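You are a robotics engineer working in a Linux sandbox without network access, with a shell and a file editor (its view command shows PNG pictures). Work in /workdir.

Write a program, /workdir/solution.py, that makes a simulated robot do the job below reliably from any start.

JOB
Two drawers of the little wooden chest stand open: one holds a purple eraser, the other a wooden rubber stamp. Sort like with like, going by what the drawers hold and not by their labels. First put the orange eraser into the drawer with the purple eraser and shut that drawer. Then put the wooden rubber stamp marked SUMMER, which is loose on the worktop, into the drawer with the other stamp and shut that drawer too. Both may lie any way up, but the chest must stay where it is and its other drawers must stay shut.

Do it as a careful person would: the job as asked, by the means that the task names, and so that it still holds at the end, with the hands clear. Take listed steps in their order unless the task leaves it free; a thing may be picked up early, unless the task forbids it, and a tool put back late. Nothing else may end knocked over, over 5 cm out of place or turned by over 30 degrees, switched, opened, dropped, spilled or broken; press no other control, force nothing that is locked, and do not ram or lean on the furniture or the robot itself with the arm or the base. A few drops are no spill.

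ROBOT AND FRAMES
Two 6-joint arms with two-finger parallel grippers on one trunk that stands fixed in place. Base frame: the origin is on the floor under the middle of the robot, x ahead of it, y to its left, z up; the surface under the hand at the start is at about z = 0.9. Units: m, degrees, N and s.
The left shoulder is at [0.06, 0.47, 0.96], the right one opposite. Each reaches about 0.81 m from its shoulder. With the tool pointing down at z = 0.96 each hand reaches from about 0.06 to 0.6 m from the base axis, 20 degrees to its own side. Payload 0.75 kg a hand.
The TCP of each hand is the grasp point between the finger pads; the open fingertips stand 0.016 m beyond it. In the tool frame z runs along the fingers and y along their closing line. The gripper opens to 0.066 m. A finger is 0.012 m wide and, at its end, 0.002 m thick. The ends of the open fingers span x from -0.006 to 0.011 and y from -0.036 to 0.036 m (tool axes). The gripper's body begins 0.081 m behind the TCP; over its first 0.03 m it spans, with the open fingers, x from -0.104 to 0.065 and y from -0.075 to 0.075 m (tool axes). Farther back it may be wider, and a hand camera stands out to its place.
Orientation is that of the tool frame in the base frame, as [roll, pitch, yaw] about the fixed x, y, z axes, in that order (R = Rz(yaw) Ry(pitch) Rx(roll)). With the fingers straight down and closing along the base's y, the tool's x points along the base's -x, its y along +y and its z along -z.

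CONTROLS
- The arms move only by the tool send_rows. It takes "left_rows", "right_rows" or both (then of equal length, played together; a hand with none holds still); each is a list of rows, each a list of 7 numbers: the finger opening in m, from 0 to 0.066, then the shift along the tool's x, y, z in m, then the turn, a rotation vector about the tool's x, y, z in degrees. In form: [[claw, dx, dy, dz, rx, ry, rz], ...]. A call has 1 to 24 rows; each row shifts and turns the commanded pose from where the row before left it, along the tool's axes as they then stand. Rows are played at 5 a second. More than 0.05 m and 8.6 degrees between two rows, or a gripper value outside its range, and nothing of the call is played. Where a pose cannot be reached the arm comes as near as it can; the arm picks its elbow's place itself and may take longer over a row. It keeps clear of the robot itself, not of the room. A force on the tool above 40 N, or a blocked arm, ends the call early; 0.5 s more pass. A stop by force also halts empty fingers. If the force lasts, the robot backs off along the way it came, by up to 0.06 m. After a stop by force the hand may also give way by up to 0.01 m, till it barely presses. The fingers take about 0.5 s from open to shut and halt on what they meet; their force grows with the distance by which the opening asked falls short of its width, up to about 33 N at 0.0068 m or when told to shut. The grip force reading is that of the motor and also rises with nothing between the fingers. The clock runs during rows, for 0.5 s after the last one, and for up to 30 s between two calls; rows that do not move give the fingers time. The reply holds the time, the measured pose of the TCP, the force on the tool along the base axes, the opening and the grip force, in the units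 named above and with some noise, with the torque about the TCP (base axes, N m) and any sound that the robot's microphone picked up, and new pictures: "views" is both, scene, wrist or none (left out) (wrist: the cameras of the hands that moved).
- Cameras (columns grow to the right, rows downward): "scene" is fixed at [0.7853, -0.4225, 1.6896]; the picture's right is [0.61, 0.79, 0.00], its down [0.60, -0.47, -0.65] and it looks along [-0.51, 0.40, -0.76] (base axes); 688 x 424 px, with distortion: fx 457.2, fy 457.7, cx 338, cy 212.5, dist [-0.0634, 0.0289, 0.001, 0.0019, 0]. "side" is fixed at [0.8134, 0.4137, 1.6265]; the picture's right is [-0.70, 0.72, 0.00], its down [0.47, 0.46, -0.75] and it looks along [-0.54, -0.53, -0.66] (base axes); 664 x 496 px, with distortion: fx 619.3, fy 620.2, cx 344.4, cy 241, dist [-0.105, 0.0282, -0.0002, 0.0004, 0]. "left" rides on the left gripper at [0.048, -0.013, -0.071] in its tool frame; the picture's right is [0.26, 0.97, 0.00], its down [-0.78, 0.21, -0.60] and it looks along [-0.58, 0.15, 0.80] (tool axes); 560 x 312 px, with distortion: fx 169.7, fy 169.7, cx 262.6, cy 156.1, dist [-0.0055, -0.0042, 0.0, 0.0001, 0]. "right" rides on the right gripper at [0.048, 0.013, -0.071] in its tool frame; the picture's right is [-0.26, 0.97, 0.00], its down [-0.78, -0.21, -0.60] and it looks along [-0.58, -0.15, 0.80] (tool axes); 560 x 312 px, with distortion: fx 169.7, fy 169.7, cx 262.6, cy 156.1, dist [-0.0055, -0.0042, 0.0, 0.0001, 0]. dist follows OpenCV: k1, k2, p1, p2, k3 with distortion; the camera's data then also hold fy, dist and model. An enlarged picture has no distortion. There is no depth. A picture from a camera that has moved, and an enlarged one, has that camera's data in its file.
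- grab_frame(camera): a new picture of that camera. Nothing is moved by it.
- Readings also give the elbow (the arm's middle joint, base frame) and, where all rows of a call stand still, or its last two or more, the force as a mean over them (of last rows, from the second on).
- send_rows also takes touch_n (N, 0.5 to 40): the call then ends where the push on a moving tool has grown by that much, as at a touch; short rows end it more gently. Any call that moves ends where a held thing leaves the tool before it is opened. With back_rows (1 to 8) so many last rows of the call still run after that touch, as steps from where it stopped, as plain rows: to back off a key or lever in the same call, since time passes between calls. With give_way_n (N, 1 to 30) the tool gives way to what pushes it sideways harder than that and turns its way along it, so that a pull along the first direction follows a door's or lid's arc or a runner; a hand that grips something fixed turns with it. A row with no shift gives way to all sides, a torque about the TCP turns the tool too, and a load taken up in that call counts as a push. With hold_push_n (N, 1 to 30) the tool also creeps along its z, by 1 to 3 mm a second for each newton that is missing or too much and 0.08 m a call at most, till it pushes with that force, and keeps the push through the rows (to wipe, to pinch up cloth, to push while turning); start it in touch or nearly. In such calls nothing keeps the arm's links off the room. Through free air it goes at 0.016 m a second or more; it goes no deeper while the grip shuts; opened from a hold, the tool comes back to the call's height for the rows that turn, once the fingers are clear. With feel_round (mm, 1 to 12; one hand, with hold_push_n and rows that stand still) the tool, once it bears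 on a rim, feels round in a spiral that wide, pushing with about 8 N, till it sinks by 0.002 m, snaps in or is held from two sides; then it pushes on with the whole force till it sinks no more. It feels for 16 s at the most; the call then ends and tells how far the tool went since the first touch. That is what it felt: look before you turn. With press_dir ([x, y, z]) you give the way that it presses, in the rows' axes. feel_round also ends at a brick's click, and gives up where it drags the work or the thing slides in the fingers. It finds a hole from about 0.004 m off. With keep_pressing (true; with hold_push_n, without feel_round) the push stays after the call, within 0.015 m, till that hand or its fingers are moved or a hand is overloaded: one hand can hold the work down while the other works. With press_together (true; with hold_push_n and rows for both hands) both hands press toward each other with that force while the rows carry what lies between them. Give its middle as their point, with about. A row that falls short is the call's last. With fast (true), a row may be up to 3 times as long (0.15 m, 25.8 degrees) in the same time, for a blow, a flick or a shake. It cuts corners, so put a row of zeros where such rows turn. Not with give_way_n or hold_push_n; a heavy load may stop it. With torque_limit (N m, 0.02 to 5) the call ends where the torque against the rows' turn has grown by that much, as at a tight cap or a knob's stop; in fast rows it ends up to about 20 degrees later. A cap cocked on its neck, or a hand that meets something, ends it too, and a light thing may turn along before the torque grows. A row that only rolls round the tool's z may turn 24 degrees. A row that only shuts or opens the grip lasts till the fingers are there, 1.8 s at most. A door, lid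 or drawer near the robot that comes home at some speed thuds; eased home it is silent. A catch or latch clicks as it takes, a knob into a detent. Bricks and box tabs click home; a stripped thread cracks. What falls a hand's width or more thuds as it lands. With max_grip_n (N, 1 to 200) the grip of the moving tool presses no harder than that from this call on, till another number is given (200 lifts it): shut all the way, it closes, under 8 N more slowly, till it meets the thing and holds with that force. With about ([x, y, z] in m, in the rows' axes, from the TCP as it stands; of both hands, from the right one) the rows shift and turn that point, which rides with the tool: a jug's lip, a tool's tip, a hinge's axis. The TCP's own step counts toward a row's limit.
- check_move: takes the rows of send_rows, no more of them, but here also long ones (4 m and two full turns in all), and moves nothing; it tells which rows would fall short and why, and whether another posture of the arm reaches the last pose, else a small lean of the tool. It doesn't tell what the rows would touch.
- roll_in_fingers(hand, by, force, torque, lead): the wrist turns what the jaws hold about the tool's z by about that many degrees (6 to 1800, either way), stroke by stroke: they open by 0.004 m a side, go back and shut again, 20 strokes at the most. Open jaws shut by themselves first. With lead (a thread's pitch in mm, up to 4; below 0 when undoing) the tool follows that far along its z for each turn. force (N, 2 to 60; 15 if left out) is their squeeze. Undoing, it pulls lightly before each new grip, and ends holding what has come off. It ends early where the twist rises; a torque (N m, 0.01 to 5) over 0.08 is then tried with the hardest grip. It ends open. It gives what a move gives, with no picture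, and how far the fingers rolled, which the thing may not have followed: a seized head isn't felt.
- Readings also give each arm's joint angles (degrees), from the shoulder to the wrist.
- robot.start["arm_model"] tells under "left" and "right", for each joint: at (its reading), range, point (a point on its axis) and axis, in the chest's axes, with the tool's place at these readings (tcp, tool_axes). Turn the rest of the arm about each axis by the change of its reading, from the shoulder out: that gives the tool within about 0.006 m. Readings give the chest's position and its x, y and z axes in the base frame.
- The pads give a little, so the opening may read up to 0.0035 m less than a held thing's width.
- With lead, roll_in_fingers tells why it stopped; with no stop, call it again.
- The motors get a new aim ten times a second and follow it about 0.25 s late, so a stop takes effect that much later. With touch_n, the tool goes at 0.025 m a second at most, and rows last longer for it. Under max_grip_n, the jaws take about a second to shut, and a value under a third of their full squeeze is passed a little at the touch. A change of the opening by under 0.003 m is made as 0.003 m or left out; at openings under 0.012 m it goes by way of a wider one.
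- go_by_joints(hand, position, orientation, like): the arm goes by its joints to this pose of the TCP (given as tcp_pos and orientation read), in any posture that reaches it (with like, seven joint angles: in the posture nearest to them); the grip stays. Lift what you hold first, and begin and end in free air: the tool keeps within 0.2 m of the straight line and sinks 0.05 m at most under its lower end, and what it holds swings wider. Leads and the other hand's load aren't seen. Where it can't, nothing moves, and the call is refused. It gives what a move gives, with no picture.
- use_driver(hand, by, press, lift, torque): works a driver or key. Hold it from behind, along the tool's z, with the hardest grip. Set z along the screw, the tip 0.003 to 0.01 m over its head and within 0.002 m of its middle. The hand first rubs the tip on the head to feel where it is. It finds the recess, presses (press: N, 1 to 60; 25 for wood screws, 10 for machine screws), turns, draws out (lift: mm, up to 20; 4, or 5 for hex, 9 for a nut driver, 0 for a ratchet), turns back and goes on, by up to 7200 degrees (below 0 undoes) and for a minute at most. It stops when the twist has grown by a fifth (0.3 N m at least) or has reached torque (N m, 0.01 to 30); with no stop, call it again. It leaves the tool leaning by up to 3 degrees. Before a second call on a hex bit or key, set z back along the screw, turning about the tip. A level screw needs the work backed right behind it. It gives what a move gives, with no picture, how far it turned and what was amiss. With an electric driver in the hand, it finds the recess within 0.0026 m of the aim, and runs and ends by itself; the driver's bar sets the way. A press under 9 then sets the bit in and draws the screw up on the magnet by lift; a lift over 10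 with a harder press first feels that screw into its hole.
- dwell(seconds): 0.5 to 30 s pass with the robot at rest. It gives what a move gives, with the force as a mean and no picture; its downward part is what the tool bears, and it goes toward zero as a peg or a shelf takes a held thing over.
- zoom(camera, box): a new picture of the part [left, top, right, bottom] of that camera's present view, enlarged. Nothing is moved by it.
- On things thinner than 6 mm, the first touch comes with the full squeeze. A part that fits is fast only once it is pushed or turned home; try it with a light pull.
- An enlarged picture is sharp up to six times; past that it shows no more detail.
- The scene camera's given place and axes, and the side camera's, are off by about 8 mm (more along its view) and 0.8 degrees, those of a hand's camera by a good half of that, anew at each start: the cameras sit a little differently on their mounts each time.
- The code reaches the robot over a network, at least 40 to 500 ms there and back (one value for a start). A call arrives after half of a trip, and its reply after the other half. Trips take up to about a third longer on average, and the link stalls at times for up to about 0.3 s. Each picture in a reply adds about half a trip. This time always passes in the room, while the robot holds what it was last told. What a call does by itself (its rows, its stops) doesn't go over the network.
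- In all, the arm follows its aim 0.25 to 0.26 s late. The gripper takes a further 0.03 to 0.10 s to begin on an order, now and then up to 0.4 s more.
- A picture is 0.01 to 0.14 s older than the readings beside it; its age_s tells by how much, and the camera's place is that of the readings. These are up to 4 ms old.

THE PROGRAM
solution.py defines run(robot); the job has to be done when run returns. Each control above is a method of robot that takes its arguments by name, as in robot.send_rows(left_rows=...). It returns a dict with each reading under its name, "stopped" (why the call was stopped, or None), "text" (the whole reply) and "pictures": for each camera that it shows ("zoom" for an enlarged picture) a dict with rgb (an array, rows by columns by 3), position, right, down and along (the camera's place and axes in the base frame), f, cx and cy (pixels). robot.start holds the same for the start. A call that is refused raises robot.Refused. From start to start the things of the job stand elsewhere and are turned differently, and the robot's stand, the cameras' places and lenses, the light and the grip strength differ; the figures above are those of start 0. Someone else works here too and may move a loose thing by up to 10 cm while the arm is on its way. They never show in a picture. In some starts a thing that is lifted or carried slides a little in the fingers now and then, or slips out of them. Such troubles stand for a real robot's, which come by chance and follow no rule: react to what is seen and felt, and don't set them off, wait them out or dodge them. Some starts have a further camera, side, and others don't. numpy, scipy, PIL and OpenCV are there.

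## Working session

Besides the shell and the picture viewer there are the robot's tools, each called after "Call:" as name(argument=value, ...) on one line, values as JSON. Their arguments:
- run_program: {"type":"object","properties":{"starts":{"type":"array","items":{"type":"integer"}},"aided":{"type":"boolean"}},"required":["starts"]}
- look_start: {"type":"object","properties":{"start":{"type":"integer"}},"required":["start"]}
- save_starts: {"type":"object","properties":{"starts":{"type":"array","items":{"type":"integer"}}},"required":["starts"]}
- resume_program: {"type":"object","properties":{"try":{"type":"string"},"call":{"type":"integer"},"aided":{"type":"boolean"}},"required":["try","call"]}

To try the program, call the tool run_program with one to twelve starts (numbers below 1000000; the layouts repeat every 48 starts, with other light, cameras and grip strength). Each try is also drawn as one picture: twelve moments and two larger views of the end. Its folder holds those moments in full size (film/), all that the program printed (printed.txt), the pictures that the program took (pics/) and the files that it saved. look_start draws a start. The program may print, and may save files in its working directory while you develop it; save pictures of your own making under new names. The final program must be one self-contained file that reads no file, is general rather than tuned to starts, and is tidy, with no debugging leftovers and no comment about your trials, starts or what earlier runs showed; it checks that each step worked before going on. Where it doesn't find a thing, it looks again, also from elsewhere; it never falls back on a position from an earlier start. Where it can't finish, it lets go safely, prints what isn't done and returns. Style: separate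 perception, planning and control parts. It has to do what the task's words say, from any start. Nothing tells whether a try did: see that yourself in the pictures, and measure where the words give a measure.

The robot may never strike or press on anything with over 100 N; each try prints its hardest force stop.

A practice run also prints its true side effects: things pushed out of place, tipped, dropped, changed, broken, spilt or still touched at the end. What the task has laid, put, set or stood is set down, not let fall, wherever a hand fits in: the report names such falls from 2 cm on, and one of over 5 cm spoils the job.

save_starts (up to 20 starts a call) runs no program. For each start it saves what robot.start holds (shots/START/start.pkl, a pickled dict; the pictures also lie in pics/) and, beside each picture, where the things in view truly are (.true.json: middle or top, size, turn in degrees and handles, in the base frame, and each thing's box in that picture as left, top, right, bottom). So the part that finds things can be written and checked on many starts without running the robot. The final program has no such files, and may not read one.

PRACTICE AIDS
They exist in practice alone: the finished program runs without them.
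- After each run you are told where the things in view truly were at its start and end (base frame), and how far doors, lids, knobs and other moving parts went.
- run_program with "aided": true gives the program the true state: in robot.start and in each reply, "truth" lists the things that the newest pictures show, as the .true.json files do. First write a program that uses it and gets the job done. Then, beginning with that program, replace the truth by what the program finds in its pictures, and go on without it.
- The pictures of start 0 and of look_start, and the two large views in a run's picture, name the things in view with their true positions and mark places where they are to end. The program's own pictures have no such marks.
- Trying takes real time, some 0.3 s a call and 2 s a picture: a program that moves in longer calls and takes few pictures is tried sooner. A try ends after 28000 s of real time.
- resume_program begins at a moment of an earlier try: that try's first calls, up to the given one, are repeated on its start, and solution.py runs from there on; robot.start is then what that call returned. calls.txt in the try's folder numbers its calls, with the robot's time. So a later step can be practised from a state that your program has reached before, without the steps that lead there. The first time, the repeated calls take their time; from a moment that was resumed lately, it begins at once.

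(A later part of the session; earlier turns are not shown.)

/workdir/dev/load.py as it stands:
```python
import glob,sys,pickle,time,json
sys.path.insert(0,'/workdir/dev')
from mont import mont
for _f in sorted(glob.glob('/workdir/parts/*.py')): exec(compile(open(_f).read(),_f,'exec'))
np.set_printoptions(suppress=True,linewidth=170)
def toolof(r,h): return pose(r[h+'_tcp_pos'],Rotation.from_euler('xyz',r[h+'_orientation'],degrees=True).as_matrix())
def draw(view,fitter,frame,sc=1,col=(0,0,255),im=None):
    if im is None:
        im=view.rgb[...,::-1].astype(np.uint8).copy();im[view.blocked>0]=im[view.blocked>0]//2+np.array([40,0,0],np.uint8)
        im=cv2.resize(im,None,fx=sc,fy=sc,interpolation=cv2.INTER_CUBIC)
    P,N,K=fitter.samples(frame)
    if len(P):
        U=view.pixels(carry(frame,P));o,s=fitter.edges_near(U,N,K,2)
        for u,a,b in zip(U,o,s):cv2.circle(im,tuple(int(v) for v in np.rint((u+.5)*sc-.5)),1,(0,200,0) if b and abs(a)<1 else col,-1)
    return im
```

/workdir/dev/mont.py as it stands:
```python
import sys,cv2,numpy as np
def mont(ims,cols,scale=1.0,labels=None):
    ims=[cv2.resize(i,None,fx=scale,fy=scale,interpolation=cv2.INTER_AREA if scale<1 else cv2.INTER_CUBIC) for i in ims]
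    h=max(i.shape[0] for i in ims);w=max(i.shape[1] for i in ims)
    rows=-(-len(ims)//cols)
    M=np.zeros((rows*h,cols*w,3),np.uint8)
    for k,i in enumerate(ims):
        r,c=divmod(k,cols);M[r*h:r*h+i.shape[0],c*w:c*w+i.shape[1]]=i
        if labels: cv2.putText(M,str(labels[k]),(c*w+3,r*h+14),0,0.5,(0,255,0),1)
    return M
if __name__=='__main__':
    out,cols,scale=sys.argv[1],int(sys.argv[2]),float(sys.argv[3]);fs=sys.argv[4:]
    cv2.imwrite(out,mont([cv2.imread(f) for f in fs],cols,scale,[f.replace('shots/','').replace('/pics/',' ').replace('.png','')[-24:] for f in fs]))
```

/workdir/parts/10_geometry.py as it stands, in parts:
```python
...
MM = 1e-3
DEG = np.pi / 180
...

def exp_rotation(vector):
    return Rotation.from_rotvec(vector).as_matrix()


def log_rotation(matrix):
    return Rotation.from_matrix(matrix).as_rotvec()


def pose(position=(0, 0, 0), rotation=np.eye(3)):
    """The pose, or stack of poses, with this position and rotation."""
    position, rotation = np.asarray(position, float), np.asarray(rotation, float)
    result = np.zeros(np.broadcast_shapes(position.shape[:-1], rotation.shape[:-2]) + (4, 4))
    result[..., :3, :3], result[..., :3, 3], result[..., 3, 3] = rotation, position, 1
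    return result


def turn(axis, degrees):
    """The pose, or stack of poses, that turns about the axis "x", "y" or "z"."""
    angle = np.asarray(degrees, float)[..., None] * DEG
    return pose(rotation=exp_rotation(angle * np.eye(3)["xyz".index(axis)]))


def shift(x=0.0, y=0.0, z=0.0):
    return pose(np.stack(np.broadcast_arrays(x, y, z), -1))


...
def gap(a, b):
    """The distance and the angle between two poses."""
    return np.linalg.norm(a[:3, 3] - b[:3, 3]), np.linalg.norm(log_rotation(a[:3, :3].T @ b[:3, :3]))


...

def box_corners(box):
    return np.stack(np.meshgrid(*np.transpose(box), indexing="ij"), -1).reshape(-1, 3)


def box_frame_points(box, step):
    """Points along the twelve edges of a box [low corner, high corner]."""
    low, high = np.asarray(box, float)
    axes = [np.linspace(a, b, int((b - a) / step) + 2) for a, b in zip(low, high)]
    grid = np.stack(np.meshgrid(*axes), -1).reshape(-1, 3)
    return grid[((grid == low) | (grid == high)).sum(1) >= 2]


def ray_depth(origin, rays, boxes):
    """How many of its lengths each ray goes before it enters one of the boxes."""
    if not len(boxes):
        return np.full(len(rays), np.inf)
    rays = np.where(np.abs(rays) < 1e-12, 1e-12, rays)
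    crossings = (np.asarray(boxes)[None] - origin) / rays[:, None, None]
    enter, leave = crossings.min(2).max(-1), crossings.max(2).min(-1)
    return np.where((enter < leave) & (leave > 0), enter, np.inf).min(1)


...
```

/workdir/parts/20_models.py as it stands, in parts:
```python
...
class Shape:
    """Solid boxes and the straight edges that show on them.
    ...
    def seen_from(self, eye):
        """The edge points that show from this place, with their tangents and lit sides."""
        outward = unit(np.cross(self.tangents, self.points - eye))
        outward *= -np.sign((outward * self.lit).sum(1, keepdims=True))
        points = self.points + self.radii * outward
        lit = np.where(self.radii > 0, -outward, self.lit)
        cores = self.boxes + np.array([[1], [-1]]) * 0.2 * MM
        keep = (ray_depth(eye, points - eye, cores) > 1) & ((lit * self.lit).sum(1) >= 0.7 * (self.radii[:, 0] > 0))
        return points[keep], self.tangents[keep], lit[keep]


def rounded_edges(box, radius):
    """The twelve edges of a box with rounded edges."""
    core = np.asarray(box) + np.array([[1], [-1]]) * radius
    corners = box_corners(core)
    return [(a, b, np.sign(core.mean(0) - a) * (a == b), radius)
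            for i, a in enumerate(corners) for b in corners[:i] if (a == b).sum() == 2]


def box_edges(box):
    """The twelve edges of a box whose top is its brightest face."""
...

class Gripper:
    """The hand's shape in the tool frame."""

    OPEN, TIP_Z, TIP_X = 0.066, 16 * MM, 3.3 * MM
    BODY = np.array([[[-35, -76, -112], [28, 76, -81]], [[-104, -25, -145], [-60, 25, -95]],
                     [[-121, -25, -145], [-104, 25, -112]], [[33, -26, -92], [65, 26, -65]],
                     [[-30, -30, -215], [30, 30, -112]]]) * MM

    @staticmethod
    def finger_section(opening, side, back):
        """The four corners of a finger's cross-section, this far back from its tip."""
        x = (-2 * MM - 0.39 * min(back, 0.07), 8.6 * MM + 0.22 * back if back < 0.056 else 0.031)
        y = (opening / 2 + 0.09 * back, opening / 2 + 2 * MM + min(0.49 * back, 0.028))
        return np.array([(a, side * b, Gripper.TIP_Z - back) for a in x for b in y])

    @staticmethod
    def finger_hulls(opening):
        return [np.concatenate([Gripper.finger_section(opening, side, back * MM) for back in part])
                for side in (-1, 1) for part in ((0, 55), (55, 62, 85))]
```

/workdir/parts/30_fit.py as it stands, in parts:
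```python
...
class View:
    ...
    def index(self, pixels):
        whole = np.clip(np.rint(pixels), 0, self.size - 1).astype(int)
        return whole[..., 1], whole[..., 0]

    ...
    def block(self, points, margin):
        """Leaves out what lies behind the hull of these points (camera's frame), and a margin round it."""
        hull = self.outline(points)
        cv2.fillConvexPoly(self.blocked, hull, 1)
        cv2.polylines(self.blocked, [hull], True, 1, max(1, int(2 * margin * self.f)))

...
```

View /tmp/m.png

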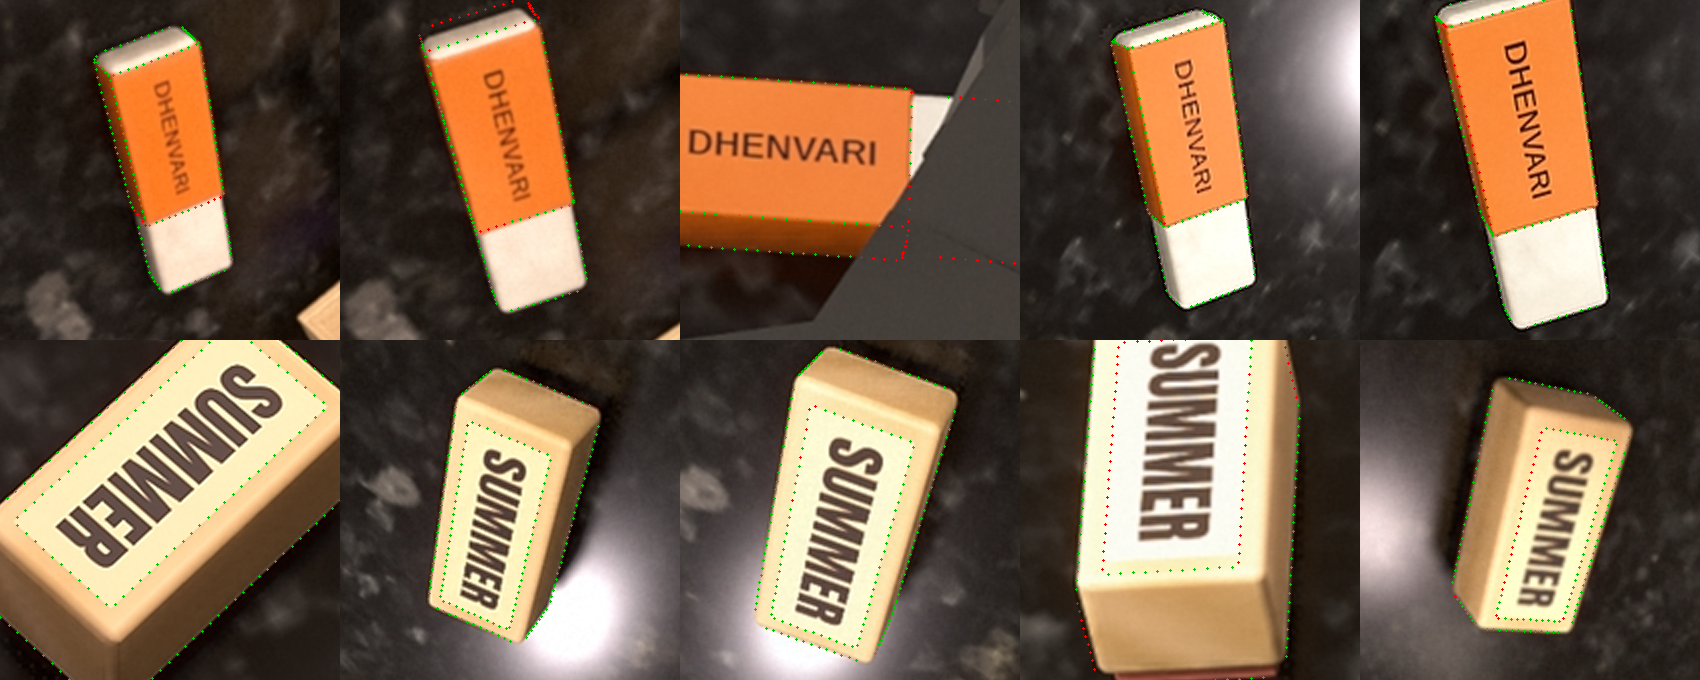

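```bash
cd /workdir
cat dev/feas.py | head -40; cat > /tmp/a.py <<'E'
exec(open('/workdir/dev/load.py').read())
S=[pickle.load(open(f'shots/{s}/start.pkl','rb')) for s in range(48)]
print(S[0]['arm_model']['right'])
for h in HANDS:
    A=[]
    for st in S:
        m=st['arm_model'][h];P=np.array(m['point'])+st['chest position'];a=np.array(m['axis'])
        A.append(np.r_[P[1],np.linalg.norm(P[3]-P[1]),np.linalg.norm(P[5]-P[3]),np.linalg.norm(np.array(m['tcp'])+st['chest position']-P[5]),st[h+'_tcp_pos'],a[0]])
    A=np.array(A);print(h,A.min(0),A.max(0),sep='\n')
print({k:type(v).__name__ for k,v in S[0].items()})
print(set(tuple(s['pictures'].keys()) for s in S),{k:v for k,v in S[0]['pictures']['scene'].items() if k!='rgb'})
E
python /tmp/a.py
```

```text
import sys;sys.path.insert(0,'dev')
from base import *
from scipy.optimize import differential_evolution as de
def finger(g):
    P=[]
    for d in np.r_[0:50:3,50:80:8]:
        x0=-4-.38*d;x1=9+.22*d if d<55 else 30;y1=2+min(.49*d,28)
        for s in(-1,1):
            P+=[(x,s*(g/2+y),16-d) for x in(x0,(x0+x1)/2,x1) for y in(.09*d,y1)]
    return np.array(P)
def boxp(lo,hi,st):
    G=np.stack(np.meshgrid(*[np.linspace(a,b,int((b-a)/st)+2) for a,b in zip(lo,hi)]),-1).reshape(-1,3)
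    return G[((G==lo)|(G==hi)).sum(1)>=2]
body=np.r_[boxp((-35,-76,-110),(28,76,-81),20),boxp((-104,-24,-145),(-60,24,-95),20),boxp((33,-25,-92),(65,25,-65),20)]
def env(kind):
    B=[((0,-120,100),(110,120,104)),((0,-120,0),(110,120,54))]
    y=0 if kind=='stamp' else -78.67
    B+=[((-75,y-36,55),(-72,y+36,98)),((-75,y-36,55),(30,y-33,98)),((-75,y+33,55),(30,y+36,98)),((0,y+36,0),(110,120,104)),((0,-120,0),(110,y-36,104))]
    if kind=='stamp':B+=[((-19,-27,58),(9,27,84))]
    else:B+=[((-75,-36,55),(0,36,98))]
    return np.array(B,float),y
def reach(tip,R,S):
    W=tip-215.7*R[...,2]-S;return np.linalg.norm(W,axis=-1)
def ev(X,kind,S,flip,drop,dmax,info=False):
    ph,al,be,ga,s,x,y=X;L,W,H={'stamp':(54,28,26),'eraser':(62,22,12)}[kind];B,y0=env(kind)
    Ro=Rot.from_euler('ZYX',np.c_[ph,ga,be],degrees=True).as_matrix()
    Rt=Ro@Rot.from_euler('y',al[:,None],degrees=True).as_matrix()@(Rz(180) if flip else np.eye(3))@D
    O=np.einsum('nij,pj->npi',Ro,boxp((-L/2,-W/2,-H/2),(L/2,W/2,H/2),6))
    c=np.c_[x,y+y0,58+drop-O[...,2].min(1)]
    if kind=='eraser':
        Q=O+c[:,None];c[:,2]+=np.maximum(0,np.where(Q[...,0]>-16,72-Q[...,2],-99).max(1))
    tip=c+np.einsum('nij,nj->ni',Ro,np.c_[s,0*s,0*s+(H/2-10 if kind=='stamp' else -H/2+4)])
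    P=np.einsum('nij,pj->npi',Rt,np.r_[finger(W+3),body]-[2.5,0,16])+tip[:,None]
    P=np.concatenate([P,O+c[:,None],O+c[:,None]+[0,0,20]],1)
    d=np.maximum(B[:,0]-P[:,:,None],P[:,:,None]-B[:,1]);cl=(np.linalg.norm(np.maximum(d,0),axis=-1)+np.minimum(d.max(-1),0)).min((1,2))
    r=reach(tip+[0,0,46-drop],Rt,S)
    if info:return cl,r,np.degrees(np.arccos(-Rt[:,2,2]))
    return -cl+np.maximum(0,r-dmax)*.5+.01*(abs(be)+abs(ga))+.005*abs(al)
if __name__=='__main__':
  for kind in('stamp','eraser'):
{'at': [59.79, 21.19, 0.0, 35.27, -0.01, 124.23, 59.71], 'range': [[-175.0, 175.0], [-104.0, 70.0], [0.0, 0.0], [2.0, 178.0], [-175.0, 175.0], [-105.0, 126.0], [-175.0, 175.0]], 'point': [[0.06, -0.47, -0.0481], [0.06, -0.47, 0.0], [0.06, -0.47, 0.0], [0.1425, -0.3283, 0.2582], [0.2264, -0.1843, 0.3687], [0.2683, -0.1122, 0.424], [0.2677, -0.1133, 0.3192]], 'axis': [[0.0, 0.0, 1.0], [-0.8642, 0.5031, 0.0], [0.0, 0.0, 0.0], [-0.8642, 0.5031, 0.0], [0.4193, 0.7203, 0.5526], [-0.8641, 0.5032, -0.0002], [-0.0059, -0.0105, -0.9999]], 'slides': [False, False, False, False, False, False, False], 'tcp': [0.2672, -0.1143, 0.2242], 'tool_axes': [[-1.0, -0.0004, 0.0051], [-0.0005, 0.9999, -0.0105], [-0.0051, -0.0105, -0.9999]]}
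left
[ 0.0597      0.4698      0.9598      0.30580924  0.29986425  0.19970325  0.2559      0.1096      1.1576      0.          0.         -1.        ]
[ 0.0602      0.4702      0.9602      0.30590526  0.30006963  0.19981206  0.3068      0.4707      1.1861      0.          0.         -1.        ]
right
[ 0.0597     -0.4702      0.9598      0.30579655  0.29989395  0.19970253  0.2538     -0.4706      1.1579      0.          0.          1.        ]
[ 0.0602     -0.4698      0.9602      0.30590889  0.30010017  0.19981406  0.3059     -0.1092      1.1858      0.          0.          1.        ]
{'stopped': 'NoneType', 'text': 'str', 't': 'float', 'left_tcp_pos': 'list', 'left_orientation': 'list', 'left_force': 'list', 'left_torque': 'list', 'left_grip_width': 'float', 'left_finger_force': 'float', 'left_joint angles': 'list', 'left_elbow': 'list', 'right_tcp_pos': 'list', 'right_orientation': 'list', 'right_force': 'list', 'right_torque': 'list', 'right_grip_width': 'float', 'right_finger_force': 'float', 'right_joint angles': 'list', 'right_elbow': 'list', 'chest position': 'list', 'chest axes': 'list', 'pictures': 'dict', 'arm_model': 'dict'}
{('scene', 'right', 'left', 'side')} {'position': array([ 0.7853, -0.4225,  1.6896]), 'right': array([0.6143, 0.7891, 0.    ]), 'down': array([ 0.6002, -0.4672, -0.6492]), 'along': array([-0.5123,  0.3988, -0.7606]), 'f': 457.2, 'cx': 338.0, 'cy': 212.5, 'fy': 457.7, 'dist': array([-0.0634,  0.0289,  0.001 ,  0.0019,  0.    ]), 'model': 'radial', 'age_s': 0.12}
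```

```bash
cd /workdir; python - <<'E'
import re
p='parts/10_geometry.py';s=open(p).read()
s=s.replace('''def exp_rotation(vector):
    return Rotation.from_rotvec(vector).as_matrix()
''','''def exp_rotation(vector):
    vector = np.asarray(vector, float)
    return Rotation.from_rotvec(vector.reshape(-1, 3)).as_matrix().reshape(vector.shape + (3,))
''')
s=s.replace('''def box_corners(box):''','''def twist_between(a, b):
    """The twist (rotation vector, shift of the origin) that takes the pose a to a pose b near it."""
    rotation = log_rotation(b[:3, :3] @ a[:3, :3].T)
    return np.r_[rotation, b[:3, 3] - a[:3, 3] + np.cross(a[:3, 3], rotation)]


def box_corners(box):''')
open(p,'w').write(s)
E
cat > parts/25_kinematics.py <<'E'
class Kinematics:
    """An arm. Its joints: heading, the upper arm's rise, the elbow's bend, and the wrist's roll, pitch and roll."""

    LOW = np.array([-170, 14, 18, -130, 14, -170]) * DEG
    HIGH = np.array([170, 170, 160, 130, 124, 170]) * DEG
    AXES = "zyyxyx"
    SIGNS = np.array([1, -1, 1, 1, 1, 1])

    def __init__(self, start, hand):
        model = start["arm_model"][hand]
        points = np.r_[model["point"], [model["tcp"]]] @ np.array(start["chest axes"]) + start["chest position"]
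        self.shoulder = points[1]
        self.upper, self.fore, self.hand = np.linalg.norm(points[[3, 5, 7]] - points[[1, 3, 5]], axis=1)
        self.end = shift(self.hand) @ turn("y", 90)

    def links(self, joints):
        """The frame of each joint, once it has turned."""
        frame, frames = pose(self.shoulder), []
        for k, length in enumerate((0, 0, self.upper, self.fore, 0, 0)):
            frame = frame @ shift(length) @ turn(self.AXES[k], self.SIGNS[k] * joints[..., k] / DEG)
            frames.append(frame)
        return frames

    def forward(self, joints):
        return self.links(joints)[-1] @ self.end

    def twists(self, joints):
        """The twist of the tool for each joint's turn, as columns."""
        frames = self.links(joints)
        axes = np.array([sign * f[:3, "xyz".index(axis)] for f, axis, sign in zip(frames, self.AXES, self.SIGNS)])
        return np.r_[axes.T, np.cross([f[:3, 3] for f in frames], axes).T]

    def inverse(self, tool):
        """The joints for a pose or a stack of poses. Out of reach, the elbow's bend is below zero."""
        wrist = tool @ inverse(self.end)
        x, y, z = np.moveaxis(wrist[..., :3, 3] - self.shoulder, -1, 0)
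        cosine = (x * x + y * y + z * z - self.upper ** 2 - self.fore ** 2) / (2 * self.upper * self.fore)
        bend = np.arccos(np.clip(cosine, -1, 1))
        azimuth = np.arctan2(y, x)
        rise = np.arctan2(z, np.hypot(x, y)) + np.arctan2(self.fore * np.sin(bend), self.upper + self.fore * np.cos(bend))
        m = turn("y", (rise - bend) / DEG) @ turn("z", -azimuth / DEG) @ wrist
        return np.stack([azimuth, rise, bend - np.maximum(cosine - 1, 0), np.arctan2(m[..., 1, 0], -m[..., 2, 0]),
                         np.arccos(np.clip(m[..., 0, 0], -1, 1)), np.arctan2(m[..., 0, 1], m[..., 0, 2])], -1)

    def room(self, joints):
        """How far the joints are from their nearest limit, in degrees; below zero past it."""
        return np.minimum(joints - self.LOW, self.HIGH - joints).min(-1) / DEG


E
cat > parts/60_control.py <<'E'
# =============================================================================
# Control
# =============================================================================

class Arm:
    """Moves one arm by its joints, making up for their friction and for the error of their readings."""

    ROW_SHIFT, ROW_TURN, ROWS = 0.045, 8 * DEG, 24

    def __init__(self, robot, hand):
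        self.robot, self.hand = robot, hand
        self.kinematics = Kinematics(robot.start, hand)
        self.bias = np.zeros(6)                        # the true joints less the read ones
        self.lag = np.array([[-0.3, -1.5, -0.3, -0.3, -0.3, -0.3], [0.3, 0.6, 0.3, 0.3, 0.3, 0.3]]) * DEG
        self.opening = Gripper.OPEN
        self.note(robot.start)
        self.aim = self.read.copy()

    def note(self, reply):
        self.reply = reply
        angles = Rotation.from_euler("xyz", reply[self.hand + "_orientation"], degrees=True)
        self.read = self.kinematics.inverse(pose(reply[self.hand + "_tcp_pos"], angles.as_matrix()))
        self.width = reply[self.hand + "_grip_width"]

    @property
    def joints(self):
        return self.read + self.bias

    @property
    def tool(self):
        return self.kinematics.forward(self.joints)

    def steps(self, start, end, shift_limit, turn_limit):
        """Equal steps of the joints from start to end, none longer than the limits."""
        poses = self.kinematics.forward(np.linspace(start, end, 9))
        longest = np.max([gap(a, b) for a, b in zip(poses, poses[1:])], axis=0) * 8
        count = int(max(longest[0] / shift_limit, longest[1] / turn_limit)) + 1
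        return list(np.linspace(start, end, count + 1)[1:])

    def play(self, aims, rest, **options):
        """Sends rows that take the motors through these aims; tells why they were stopped, if they were."""
        path = [self.aim]
        for aim in aims:
            path += self.steps(path[-1], aim, self.ROW_SHIFT, self.ROW_TURN)
        path += [path[-1]] * rest
        poses = self.kinematics.forward(np.array(path))
        moves = inverse(poses[:-1]) @ poses[1:]
        rows = np.c_[np.full(len(moves), self.opening), moves[:, :3, 3], log_rotation(moves[:, :3, :3]) / DEG]
        for k in range(0, len(rows), self.ROWS):
            self.note(self.robot.send_rows(**{self.hand + "_rows": rows[k:k + self.ROWS].tolist()}, **options))
            self.aim = path[min(k + self.ROWS, len(rows))]
            if self.reply["stopped"]:
                return self.reply["stopped"]
        return None

    def follow(self, path, step=0.03, rest=1, **options):
        """Goes through these true joint positions, leading each joint by what its friction takes."""
        before = at = self.read
        aims, sense = [self.aim], np.zeros(6)
        for goal in np.array(path) - self.bias:
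            moving = np.abs(goal - at) > 0.06 * DEG
            sense = np.where(moving, np.sign(goal - at), sense)
            lag = np.where(sense > 0, self.lag[0], self.lag[1])
            aims += [np.where(moving, q - lag, aims[-1]) for q in self.steps(at, goal, step, step / 0.03 * 7 * DEG)]
            before, at = np.where(moving, at, before), np.where(moving, goal, at)
        stopped = self.play(aims[1:], rest, **options)
        if not stopped:
            for lag, way in zip(self.lag, (1, -1)):
                learn = sense == way
                lag[learn] += 0.7 * (self.read - self.aim - lag)[learn]
        return stopped


E
cat > dev/x_ctl.py <<'E'
import pickle
DOWN=turn('y',180)
def run(robot):
    np.set_printoptions(suppress=True,linewidth=170,precision=2)
    LOG=[]
    for h,sg in(('right',-1),('left',1)):
        a=Arm(robot,h);K=a.kinematics
        def go(T,tag,**kw):
            q=K.inverse(T);r0=a.read.copy();a.follow([q],**kw)
            LOG.append(dict(h=h,tag=tag,goal=q,before=r0,read=a.read.copy(),aim=a.aim.copy(),F=a.reply[h+'_force']))
            print(tag,'e',np.round((a.tool-T)[:3,3]*1000,1),'dq',(a.read-q)/DEG,'lag',(a.read-a.aim)/DEG,a.reply['stopped'] or '')
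        for T in(shift(.5,.13*sg,1.12)@turn('y',-35)@DOWN,shift(.5,.03*sg,1.12)@turn('z',-90*sg)@turn('y',-42)@turn('z',180)@DOWN,shift(.42,.2*sg,1.07)@turn('z',30*sg)@turn('y',-25)@DOWN):
            print(K.inverse(T)/DEG)
            go(T,'move ')
            for k in range(3):go(T,'fix  ')
            for z in(.015,.03,.04):go(shift(z=-z)@T,'down ',step=.005)
            for k in range(2):go(shift(z=-.04)@T,'fix  ')
            go(shift(.002,-.002,-.04)@T,'nudge');go(shift(.002,-.002,-.04)@T,'fix  ')
            go(T,'up   ',step=.01)
        T=shift(.25,.45*sg,1.2)@DOWN;go(T,'park')
        r=robot.go_by_joints(hand=h,position=a.reply[h+'_tcp_pos'],orientation=a.reply[h+'_orientation']);t=a.reply['t'];b=a.read.copy();a.note(r);print('gbj',(a.read-b)/DEG,r['t']-t,r['text'][:300])
        a.aim=b;go(shift(z=-.03)@T,'down');go(shift(z=.0)@T,'up')
    pickle.dump(LOG,open('log.pkl','wb'))
E
cat parts/*.py dev/x_ctl.py > solution.py; cat > /tmp/a.py <<'E'
exec(open('/workdir/dev/load.py').read())
st=pickle.load(open('shots/0/start.pkl','rb'))
for h,sg in(('right',-1),('left',1)):
    K=Kinematics(st,h);T=toolof(st,h);q=K.inverse(T);print(q/DEG,st[h+'_joint angles'],np.abs(K.forward(q)-T).max())
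    print(np.abs(np.array([twist_between(K.forward(q),K.forward(q+1e-6*e))/1e-6 for e in np.eye(6)]).T-K.twists(q)).max())
    DOWN=turn('y',180)
    for T in(shift(.5,.13*sg,1.12)@turn('y',-35)@DOWN,shift(.5,.03*sg,1.12)@turn('z',-90*sg)@turn('y',-42)@turn('z',180)@DOWN,shift(.42,.2*sg,1.07)@turn('z',30*sg)@turn('y',-25)@DOWN,shift(.25,.45*sg,1.2)@DOWN):print(K.inverse(T)/DEG)
E
python /tmp/a.py
```

```text
[ 59.77494225  57.66499613  24.19447986  -0.05175038 124.13995458  59.74457851] [59.8, 21.2, 0.0, 35.3, 0.0, 124.2, 59.7] 2.7710174649656083e-16
1.778997035239982e-07
[ 46.23325681  53.79147686  38.94297893 -24.87250301  80.00347304  45.13797235]
[ 34.82347004  29.911937    -4.87080647  33.34821106  92.25661656 134.59267287]
[ 47.39602154  66.02834008  63.81033555 -24.40017771  86.72805903  77.62415062]
[  5.97670023 103.74549219  75.34295924   0.         118.40253295   5.97670023]
[-59.69371385  58.83646919  26.13182591   0.05242647 123.37402004 -59.66355886] [59.7, 19.9, 0.0, 37.4, 0.0, 123.4, 59.6] 4.0072112295064244e-16
1.7656344786232125e-07
[-46.25948083  53.77437056  38.92697142  24.8833559   80.01313992 -45.16179208]
[ -34.85634004   29.90656832   -4.86989548  -33.3326392    92.23647177 -134.61354121]
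[-47.42515535  66.01923259  63.81117948  24.40305257  86.73102362 -77.65482337]
[ -6.03506169 103.77744661  75.38101344  -0.         118.39643317  -6.03506169]
```

```bash
cd /workdir; sed -i 's/shift(.5,.03\*sg,1.12)/shift(.46,.06*sg,1.08)/' dev/x_ctl.py; cat parts/*.py dev/x_ctl.py > solution.py
```

```text
(no output)
```

Call:
run_program(starts=[17])

```text
start 17: the program ran to its end; ended at 131 s after 80 calls; force stops 0; side effects: none; picture: runs/009_start17/film.png
truly, at the start (base frame, m): eraser middle [0.401, -0.194, 0.906], turned -113.0 degrees; inside of the tags drawer top [0.571, -0.129, 0.958], turned -90.0 degrees; tags drawer middle [0.568, -0.129, 0.97], slid to 0.075 (shut 0.0, open 0.075); summer stamp middle [0.5, 0.124, 0.913], turned -43.0 degrees; inside of the gems drawer top [0.571, -0.05, 0.958], turned -90.0 degrees; gems drawer middle [0.568, -0.05, 0.97], slid to 0.075 (shut 0.0, open 0.075); eraser middle [0.59, -0.128, 0.964], turned -90.0 degrees; school stamp middle [0.59, -0.05, 0.971], turned -90.0 degrees; foam square middle [0.583, 0.306, 0.901], turned -90.0 degrees; foam square middle [0.583, 0.293, 0.901], turned -90.0 degrees; foam square middle [0.595, 0.306, 0.901], turned -90.0 degrees; foam square middle [0.583, 0.281, 0.901], turned -90.0 degrees; foam square middle [0.595, 0.293, 0.901], turned -90.0 degrees; foam square middle [0.583, 0.268, 0.901], turned -90.0 degrees; foam square middle [0.608, 0.306, 0.901], turned -90.0 degrees; foam square middle [0.595, 0.281, 0.901], turned -90.0 degrees
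truly, at the end (base frame, m): eraser middle [0.401, -0.194, 0.906], turned -113.0 degrees; inside of the tags drawer top [0.571, -0.129, 0.958], turned -90.0 degrees; tags drawer middle [0.568, -0.129, 0.97], slid to 0.075 (shut 0.0, open 0.075); summer stamp middle [0.5, 0.124, 0.913], turned -43.0 degrees; inside of the gems drawer top [0.571, -0.05, 0.958], turned -90.0 degrees; gems drawer middle [0.568, -0.05, 0.97], slid to 0.075 (shut 0.0, open 0.075)
truly, parts that move: tags drawer slides from 0 (shut) to 75 (open) mm: 75 at the start, 75 to 75 on the way, 75 at the end; gems drawer slides from 0 (shut) to 75 (open) mm: 75 at the start, 75 to 75 on the way, 75 at the end; buttons drawer slides from 0 (shut) to 75 (open) mm: 0 at the start, 0 to 0 on the way, 0 at the end; studs drawer slides from 0 (shut) to 75 (open) mm: 0 at the start, 0 to 0 on the way, 0 at the end; top middle drawer unit drawer slides from 0 (shut) to 475 (open) mm: 0 at the start, 0 to 0 on the way, 0 at the end
0.22  0.46  0.78 -0.35 -0.05] 
fix   e [ 0.4 -0.8 -0.3] dq [ 0.03 -0.4  -0.6  -0.11  0.47 -0.11] lag [ 0.   -0.23 -0.17  0.68  0.23 -0.3 ] 
nudge e [0.3 0.7 0.5] dq [ 0.13 -0.07 -0.21 -0.08  0.34  0.12] lag [ 0.12 -0.18 -0.2   0.31  0.38  0.09] 
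fix   e [-0.4 -0.9  0.5] dq [-0.23 -0.13 -0.48  0.59  0.26 -0.9 ] lag [-0.15 -2.6  -0.66  0.92  0.54 -0.85] 
up    e [-1.2 -1.2  0.8] dq [-0.07  0.01  0.01 -0.37  0.02  0.43] lag [-0.28 -2.55 -0.13  0.37  0.11 -0.15] 
[-47.4   66.01  63.77  24.4   86.75 -77.62]
move  e [-1.4  1.2  4. ] dq [ 0.05  0.6   0.05 -0.19  0.13  0.01] lag [-0.03 -1.96 -0.47  0.29  0.24 -0.26] 
fix   e [-1.5  0.8  0.3] dq [-0.04  0.57  0.75 -0.07 -0.48 -0.02] lag [-0.12  0.42  0.23  0.28 -0.02 -0.28] 
fix   e [-1.2  0.7 -3.2] dq [-0.05  0.05  0.65 -0.01 -0.19  0.07] lag [-0.13  0.29  0.52  0.3   0.01 -0.19] 
fix   e [-0.5 -0.2 -2.3] dq [-0.08  0.    0.45  0.03 -0.3   0.02] lag [-0.15  0.25  0.77  0.34 -0.23 -0.26] 
down  e [-0.5  0.9 -2.1] dq [ 0.07 -0.11  0.19 -0.11  0.13  0.59] lag [-0.19  0.18 -0.29  0.19  0.26  0.33] 
down  e [-0.6  1.  -0.1] dq [ 0.08 -0.06 -0.12 -0.14  0.44 -0.07] lag [ 0.03  0.12 -0.47  0.08  0.66  0.08] 
down  e [-0.4  0.7 -2.3] dq [-0.02 -0.2   0.16  0.1   0.13 -0.1 ] lag [-0.01  0.08 -0.27  0.23  0.66  0.01] 
fix   e [-0.9 -1.3  2.3] dq [-0.04  0.5   0.21 -0.35 -0.5  -0.04] lag [-0.03 -1.64  0.85  0.43  0.12 -0.3 ] 
fix   e [-0.4 -0.6  2.4] dq [-0.09  0.3  -0.01  0.02 -0.11 -0.14] lag [-0.08  0.44  0.78  0.22 -0.25 -0.4 ] 
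nudge e [ 0.2 -0.4  1.2] dq [-0.09 -0.01 -0.19  0.19  0.13  0.05] lag [-0.3   0.34  0.59  0.37 -0.09 -0.24] 
fix   e [-0.9  0.7 -1.9] dq [-0.06 -0.06  0.28  0.09  0.09  0.06] lag [-0.34  0.29 -0.05  0.63  0.36 -0.23] 
up    e [ 0.  -0.4 -0.1] dq [ 0.04 -0.16 -0.27 -0.18  0.22  0.09] lag [-0.25 -1.95  0.38  0.42  0.09 -0.17] 
park e [-4.6 -0.9  4.1] dq [-0.19  1.4   0.12 -0.25 -0.45 -0.2 ] lag [-0.51 -0.5  -0.01  0.23 -0.43 -0.4 ] 
gbj [ 0.    0.    0.07 -0.01  0.04 -0.  ] 1.1000000000000085 t: 128.3
left_tcp_pos: [0.2452, 0.4491, 1.2038]
left_orientation: [-179.6, 1.6, 179.9]
left_force: [0.4, -0.1, 3.8]
left_torque: [0.05, -0.04, 0.0]
left_grip_width: 0.066
left_finger_force: 0.1
left_joint angles: [6.2, -26.4, 0.0, 86.8, 0.3, 118.0, 6.2]
left_elbow: [-0.019, 0.479, 1.255]
right_tcp_p
down e [ 1.  -0.8  0.4] dq [-0.09 -0.27 -0.27 -0.12  0.09 -0.04] lag [-0.54 -1.19 -0.31  0.09  0.42 -0.37] 
up e [ 0.2  0.8 -1.1] dq [ 0.39 -0.15  0.13 -0.16  0.11  0.41] lag [-0.13  0.19  0.59 -0.03 -0.18  0.08]
```

```bash
cd /workdir; head -42 runs/009_start17/printed.txt
```

```text
[ 46.22  53.69  38.78 -24.86  80.06  45.1 ]
move  e [-0.5 -1.4 -0.6] dq [-0.1   0.36  0.67  0.09 -0.25  0.03] lag [0.2  0.96 0.37 0.39 0.05 0.33] 
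fix   e [-1.   0.1 -2.8] dq [ 0.08  0.16  0.74 -0.01 -0.27 -0.1 ] lag [-0.22  1.02  1.04  0.35 -0.57  0.2 ] 
fix   e [ 1.3 -1.6 -3.1] dq [-0.24 -0.39 -0.21  0.12  0.42 -0.06] lag [-0.01  0.58  0.61  0.48 -0.07 -0.36] 
fix   e [-0.   0.7  0.1] dq [ 0.09 -0.08 -0.11 -0.11 -0.01  0.65] lag [-0.16 -1.58  0.05  0.24  0.12  0.3 ] 
down  e [ 0.8 -0.9  0.9] dq [-0.21 -0.   -0.22  0.27  0.08 -0.07] lag [-0.15 -1.56 -0.13  0.55  0.21  0.03] 
down  e [-0.1 -0.7  1.4] dq [-0.14  0.06 -0.25  0.34  0.26 -0.66] lag [-0.32 -1.5  -0.31  0.8   0.44 -0.61] 
down  e [ 0.4 -0.4 -0.3] dq [-0.01 -0.02  0.07 -0.18 -0.05  0.41] lag [-0.29 -1.53 -0.17  0.52  0.32  0.01] 
fix   e [-1.3  2.8  0.4] dq [ 0.11  0.01 -0.13  0.59 -0.19 -0.24] lag [-0.18 -1.5   0.53  0.29  0.18  0.08] 
fix   e [-0.1 -0.7 -0.3] dq [-0.03  0.21  0.43 -0.09 -0.29 -0.07] lag [-0.11 -1.31  0.24  0.49 -0.48 -0.19] 
nudge e [-1.6  0.9 -2.8] dq [ 0.15 -0.1   0.23  0.13  0.12 -0.19] lag [ 0.05  0.6   0.8   0.24 -0.27 -0.04] 
fix   e [ 0.5 -0.8  0.8] dq [-0.08  0.08  0.01 -0.05 -0.03  0.08] lag [-0.08 -1.45  0.74  0.47  0.3  -0.08] 
up    e [ 0.   0.4 -1. ] dq [ 0.   -0.07  0.05  0.07 -0.04 -0.13] lag [-0.28  0.56  0.79  0.28 -0.35 -0.11] 
[ 34.62  52.12  46.94  35.41  71.86 120.4 ]
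move  e [ 0.5 -0.3 -1.3] dq [ 0.03 -0.11 -0.06 -0.31  0.04 -0.28] lag [-0.03  0.47  0.05 -0.05  0.35 -0.39] 
fix   e [ 0.4 -0.1 -1.2] dq [-0.04 -0.04  0.16  0.05 -0.15  0.29] lag [-0.09 -1.51  0.23  0.09  0.16 -0.02] 
fix   e [-0.6 -0.7  1.3] dq [-0.11  0.07 -0.09  0.22  0.34  0.01] lag [-0.16 -1.4   0.68  0.26  0.   -0.06] 
fix   e [ 0.7 -0.9  0.8] dq [-0.11  0.04 -0.09 -0.04  0.08 -0.22] lag [-0.39  0.54  0.09  0.45  0.42 -0.29] 
down  e [0.9 1.  2.4] dq [-0.01 -0.25 -0.77  0.06  0.3   0.19] lag [-0.37 -1.75 -0.65  0.13  0.7   0.13] 
down  e [ 0.1  0.1 -2.5] dq [-0.02 -0.01  0.51  0.24 -0.44 -0.39] lag [-0.38 -1.68  0.09  0.35  0.16 -0.32] 
down  e [-0.4  0.3  2.2] dq [ 0.01  0.14 -0.1   0.11  0.07  0.02] lag [-0.35 -1.6  -0.17  0.39  0.37 -0.18] 
fix   e [-0.4 -0.6 -2.4] dq [-0.   -0.    0.37 -0.05 -0.12 -0.19] lag [-0.36  0.53  0.23  0.41  0.23 -0.39] 
fix   e [-0.3 -0.6 -2.7] dq [ 0.07  0.    0.34 -0.34 -0.17 -0.07] lag [-0.29  0.53  1.05  0.11 -0.27 -0.17] 
nudge e [ 1.2 -1.1  0.3] dq [-0.14  0.05  0.02 -0.06 -0.08 -0.07] lag [-0.18  0.58  0.97  0.3  -0.3  -0.25] 
fix   e [ 0.7 -0.8  1.4] dq [-0.11 -0.07 -0.43 -0.15  0.42  0.03] lag [-0.47  0.46  0.52  0.22  0.15 -0.12] 
up    e [ 0.7  1.1 -2.1] dq [ 0.1  -0.14  0.18 -0.06 -0.46 -0.23] lag [-0.34  0.29  1.14  0.36 -0.44 -0.36] 
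[ 47.38  65.97  63.72 -24.4   86.75  77.6 ]
move  e [-0.1 -0.   5.6] dq [-0.15  0.49 -0.43  0.4   0.05 -0.08] lag [-0.52 -1.19 -0.31  0.78 -0.25 -0.32] 
fix   e [-1.7 -0.8  0.8] dq [ 0.15  0.3   0.3  -0.13  0.14  0.14] lag [-0.33  0.86  0.12  0.53 -0.16 -0.15] 
fix   e [1.3 1.9 1.6] dq [ 0.09 -0.16 -0.48 -0.11 -0.13  0.13] lag [-0.05  0.61  0.61  0.21  0.14 -0.16] 
fix   e [0.9 0.9 0.9] dq [-0.12 -0.12 -0.4   0.27 -0.   -0.14] lag [-0.19 -1.46 -0.37  0.51 -0.27 -0.34] 
down  e [-0.1  0.3  2.3] dq [ 0.    0.2  -0.16  0.08  0.01 -0.42] lag [-0.37 -1.22 -0.41  0.65  0.18 -0.62] 
down  e [-0.1 -0.9 -3.1] dq [ 0.04 -0.05  0.58 -0.29 -0.34  0.25] lag [-0.34  0.61  0.22  0.33 -0.16 -0.24] 
down  e [0.2 1.2 0.1] dq [ 0.08 -0.14 -0.22  0.01  0.02 -0.14] lag [-0.29  0.48 -0.17  0.45 -0.03 -0.46] 
fix   e [-0.4  0.5 -0.5] dq [ 0.1  -0.1  -0.04 -0.03  0.09  0.11] lag [-0.06 -1.38 -0.15  0.41  0.03 -0.3 ] 
fix   e [-0.5  0.2  0.8] dq [ 0.06  0.09 -0.02  0.01  0.07  0.1 ] lag [-0.03 -1.26 -0.13  0.45  0.03 -0.2 ] 
nudge e [-0.1  0.5  0.7] dq [ 0.08  0.08  0.01 -0.07 -0.09  0.33] lag [ 0.03  0.61 -0.07  0.39 -0.08  0.1 ] 
fix   e [ 0.4 -0.8 -0.1] dq [-0.11  0.07  0.12  0.01 -0.11  0.1 ] lag [-0.11  0.65  0.04  0.45 -0.37  0.09] 
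up    e [1.6 0.  1.2] dq [-0.01 -0.07 -0.22 -0.36 -0.1  -0.14] lag [-0.38 -1.36  0.53  0.09 -0.44 -0.07] 
park e [-3.6 -5.   1.7] dq [-1.98  1.03  0.37  0.61 -0.19 -1.39] lag [-2.05 -0.3   0.24  0.81 -0.6  -1.42] 
gbj [-0.04 -0.02  0.03  0.01  0.05 -0.03] 1.0 t: 62.3
left_tcp_pos: [0.3002, 0.4702, 1.1581]
```

```bash
cd /workdir
python - <<'E'
p='parts/20_models.py';s=open(p).read()
i=s.index('class Gripper:')
s=s[:i]+'''class Thing:
    """A small block. Its frame lies in its middle, with x along its length."""

    ROUNDING = 2 * MM

    def __init__(self, name, half, shape, rolls, coloured, colour):
        self.name, self.half, self.shape = name, np.array(half) * MM, shape
        self.rests = [turn("x", roll) for roll in rolls]               # the ways in which it can lie
        self.coloured, self.colour = np.array(coloured) * MM, colour   # the part that it is known by
        self.corners = box_corners([-self.half, self.half])

    def upright(self, frame):
        """The turn about its length that brings its z nearest to up, and its half sizes in that frame."""
        rolls = turn("x", np.arange(4) * 90)
        roll = rolls[np.argmax((frame @ rolls)[:, 2, 2])]
        return roll, np.abs(self.half @ roll[:3, :3])


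def eraser_shape():
    sleeve = np.array([[-29.8, -11.1, -6], [8.3, 11.1, 6]]) * MM
    rubber = np.array([[-31, -11, -5.9], [31, 11, 5.9]]) * MM
    bare = np.array([[7, -11, -5.9], [31, 11, 5.9]]) * MM
    edges = [(start, end, (0, 0, 0)) for start, end, _ in box_edges(sleeve)]
    edges += [edge for edge in rounded_edges(bare, 2 * MM) if max(edge[0][0], edge[1][0]) > 20 * MM]
    edges += [edge for edge in rounded_edges(rubber, 2 * MM) if max(edge[0][0], edge[1][0]) < 0]
    return Shape([sleeve, shrunk(rubber, 0.6 * MM)], edges, 1.7 * MM)


def stamp_shape():
    wood = np.array([[-27, -14, -8.8], [27, 14, 13]]) * MM
    rubber = np.array([[-25, -12, -13], [25, 12, -8.8]]) * MM
    label = np.array([[-22.75, -9.9, 0], [22.75, 9.9, 13]]) * MM
    return Shape([shrunk(wood, 0.75 * MM), rubber], rounded_edges(wood, 2.5 * MM) + box_edges(label)[::3], 1.7 * MM)


SLEEVE, BLOCK = [[-29, -10, -5], [8, 10, 5]], [[-26, -13, -8], [26, 13, 12]]
ORANGE_ERASER = Thing("orange eraser", (31, 11, 6), eraser_shape(), (0, 90), SLEEVE, "orange")
PURPLE_ERASER = Thing("purple eraser", (31, 11, 6), eraser_shape(), (0,), SLEEVE, "purple")
LOOSE_STAMP = Thing("SUMMER stamp", (27, 14, 13), stamp_shape(), (0, 90, 180), BLOCK, "wood")
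OTHER_STAMP = Thing("other stamp", (27, 14, 13), stamp_shape(), (0,), BLOCK, "wood")


class Gripper:
    """The hand's shape in the tool frame."""

    OPEN, TIP = 0.066, np.array([3.3, 0, 16]) * MM
    BODY = np.array([[[-35, -76, -112], [28, 76, -81]], [[-104, -25, -145], [-60, 25, -95]],
                     [[-121, -25, -145], [-104, 25, -112]], [[33, -26, -92], [65, 26, -65]],
                     [[-30, -30, -215], [30, 30, -112]]]) * MM

    @staticmethod
    def section(opening, side, back):
        """The corners of a finger's cross-section this many mm from its tip: inner then outer, for low then high x."""
        x = (-1.6 - 0.362 * min(back, 70), 8.2 + 0.196 * back if back < 56 else 31)
        y = (0.099 * back, 1.7 + min(0.449 * back, 28))
        return np.array([(a * MM, side * (opening / 2 + b * MM), Gripper.TIP[2] - back * MM) for a in x for b in y])

    @staticmethod
    def hulls(opening):
        return [np.concatenate([Gripper.section(opening, side, back) for back in part])
                for side in (-1, 1) for part in ((0, 55), (55, 62, 85))]

    @staticmethod
    def finger_points(opening):
        backs = [*range(0, 48, 4), 50, 56, 64, 74, 86]
        return np.concatenate([Gripper.section(opening, side, back) for side in (-1, 1) for back in backs])

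    @staticmethod
    def outline(opening):
        """The fingers' edges as the hand's own camera sees them against something bright."""
        edges = []
        for side in (-1, 1):
            tip, near, far = (Gripper.section(opening, side, back) for back in (0, 40, 50))
            edges += [(tip[3], near[3], (0, side, 0)), (tip[0], far[0], (-1, 0, 0)),
                      (tip[0], tip[2], (0, -side, 0)), (tip[2], tip[3], (1, 0, 0))]
        return Shape([], edges, 1 * MM)


'''
s=s.replace('''        cores = self.boxes + np.array([[1], [-1]]) * 0.2 * MM
        keep = (ray_depth(eye, points - eye, cores) > 1) & ((lit * self.lit).sum(1) >= 0.7 * (self.radii[:, 0] > 0))
''','''        keep = ray_depth(eye, points - eye, shrunk(self.boxes, 0.2 * MM)) > 1
        keep &= (lit * self.lit).sum(1) >= 0.7 * (self.radii[:, 0] > 0)
''').replace("core = np.asarray(box) + np.array([[1], [-1]]) * radius","core = shrunk(box, radius)")
open(p,'w').write(s)
p='parts/10_geometry.py';s=open(p).read()
s=s.replace('''def box_corners(box):''','''def shrunk(box, margin):
    """A box [low corner, high corner], or a stack of boxes, less a margin on every side."""
    return np.asarray(box) + np.array([[1], [-1]]) * margin


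def box_corners(box):''').replace("twelve edges of a box [low corner, high corner].","twelve edges of a box.")
s=s.replace('''def ray_depth(''','''def box_grid(box, counts):
    """Points spread through a box."""
    axes = [np.linspace(a, b, count) for a, b, count in zip(*box, counts)]
    return np.stack(np.meshgrid(*axes), -1).reshape(-1, 3)


def ray_depth(''')
open(p,'w').write(s)
E
cat > dev/colstat.py <<'E'
exec(open('/workdir/dev/load.py').read())
import collections
def und(p):
    K=np.array([[p['f'],0,p['cx']-.5],[0,p['fy'],p['cy']-.5],[0,0,1]]);K2=K.copy();K2[1,1]=p['f']
    return dict(p,rgb=cv2.undistort(p['rgb'],K,p['dist'],None,K2))
if __name__=='__main__':
  R=collections.defaultdict(list)
  for s in range(48):
    st=pickle.load(open(f'shots/{s}/start.pkl','rb'))
    for c in('scene','side'):
        im=st['pictures'][c]['rgb'].astype(float);T=json.load(open(f'shots/{s}/pics/000_{c}.true.json'))
        if s==0 and c=='scene':print(str(T)[:600])
        T=T if isinstance(T,list) else T['things']
        for t in T:
            k=t['name']+('_in' if t['name']=='eraser' and t['centre'][2]>.93 else '') if 'centre' in t else ''
            if k in('eraser','eraser_in','summer stamp','trim chest') and 'box' in t:
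                l,u,r,b=[int(v) for v in t['box']];p=im[max(u,0):b,max(l,0):r].reshape(-1,3)
                if len(p)<20:continue
                key={'eraser':p[:,0]-p[:,2],'eraser_in':p[:,2]-p[:,1]}.get(k,p[:,0]+p[:,1]-p[:,2])
                n=max(3,int(len(p)*(.03 if k=='eraser_in' else .12)));R[k].append(np.median(p[np.argsort(-key)[:n]],0))
  for k,v in R.items():
    v=np.array(v);r,g,b=v.T;print(k,len(v))
    for n,x in(('V',v.max(1)),('warm',(r-b)/(r+b+10)),('hue',(g-b)/(r-b+1e-3)),('b-g',(b-g)/(b+g+10))):print('  ',n,np.round(np.percentile(x,[0,5,15,50,95,100]),2))
E
python dev/colstat.py
```

```text
{'time_s': 0.0, 'things': [{'name': 'eraser', 'centre': [0.448, -0.297, 0.906], 'size': [0.062, 0.022, 0.012], 'yaw': -9.0, 'tilt': 0, 'foot_top_z': [0.9, 0.912], 'box': [262, 327, 287, 362]}, {'name': 'inside of the tags drawer', 'top': [0.521, -0.029, 0.958], 'size': [0.062, 0.092], 'yaw': -90.0}, {'name': 'tags drawer', 'centre': [0.518, -0.029, 0.97], 'handles': [[0.457, -0.029, 0.97]], 'moves': 'slides', 'axis': [-1.0, 0.0, 0.0], 'now': 0.075, 'shut_open': [0.0, 0.075], 'box': [382, 239, 441, 297]}, {'name': 'summer stamp', 'centre': [0.321, 0.223, 0.913], 'size': [0.054, 0.028, 0.026], '
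eraser 96
   V [195.   215.   226.62 244.25 255.   255.  ]
   warm [0.18 0.23 0.33 0.52 0.65 0.68]
   hue [0.35 0.36 0.37 0.41 0.48 0.58]
   b-g [-0.47 -0.44 -0.41 -0.32 -0.13 -0.08]
summer stamp 96
   V [189.   219.5  233.12 252.   255.   255.  ]
   warm [0.09 0.11 0.14 0.17 0.22 0.26]
   hue [0.47 0.51 0.55 0.64 0.87 0.95]
   b-g [-0.15 -0.14 -0.14 -0.12 -0.09 -0.08]
eraser_in 65
   V [ 52.   57.   69.6  95.  137.4 176. ]
   warm [-0.12 -0.1  -0.08  0.01  0.15  0.2 ]
   hue [-26.97  -6.64  -3.1    0.38   8.45  23.02]
   b-g [-0.09  0.    0.08  0.19  0.32  0.33]
trim chest 50
   V [220.   230.45 237.05 253.   255.   255.  ]
   warm [0.09 0.12 0.13 0.16 0.21 0.23]
   hue [0.53 0.53 0.56 0.61 0.8  1.  ]
   b-g [-0.14 -0.13 -0.12 -0.11 -0.09 -0.09]
```

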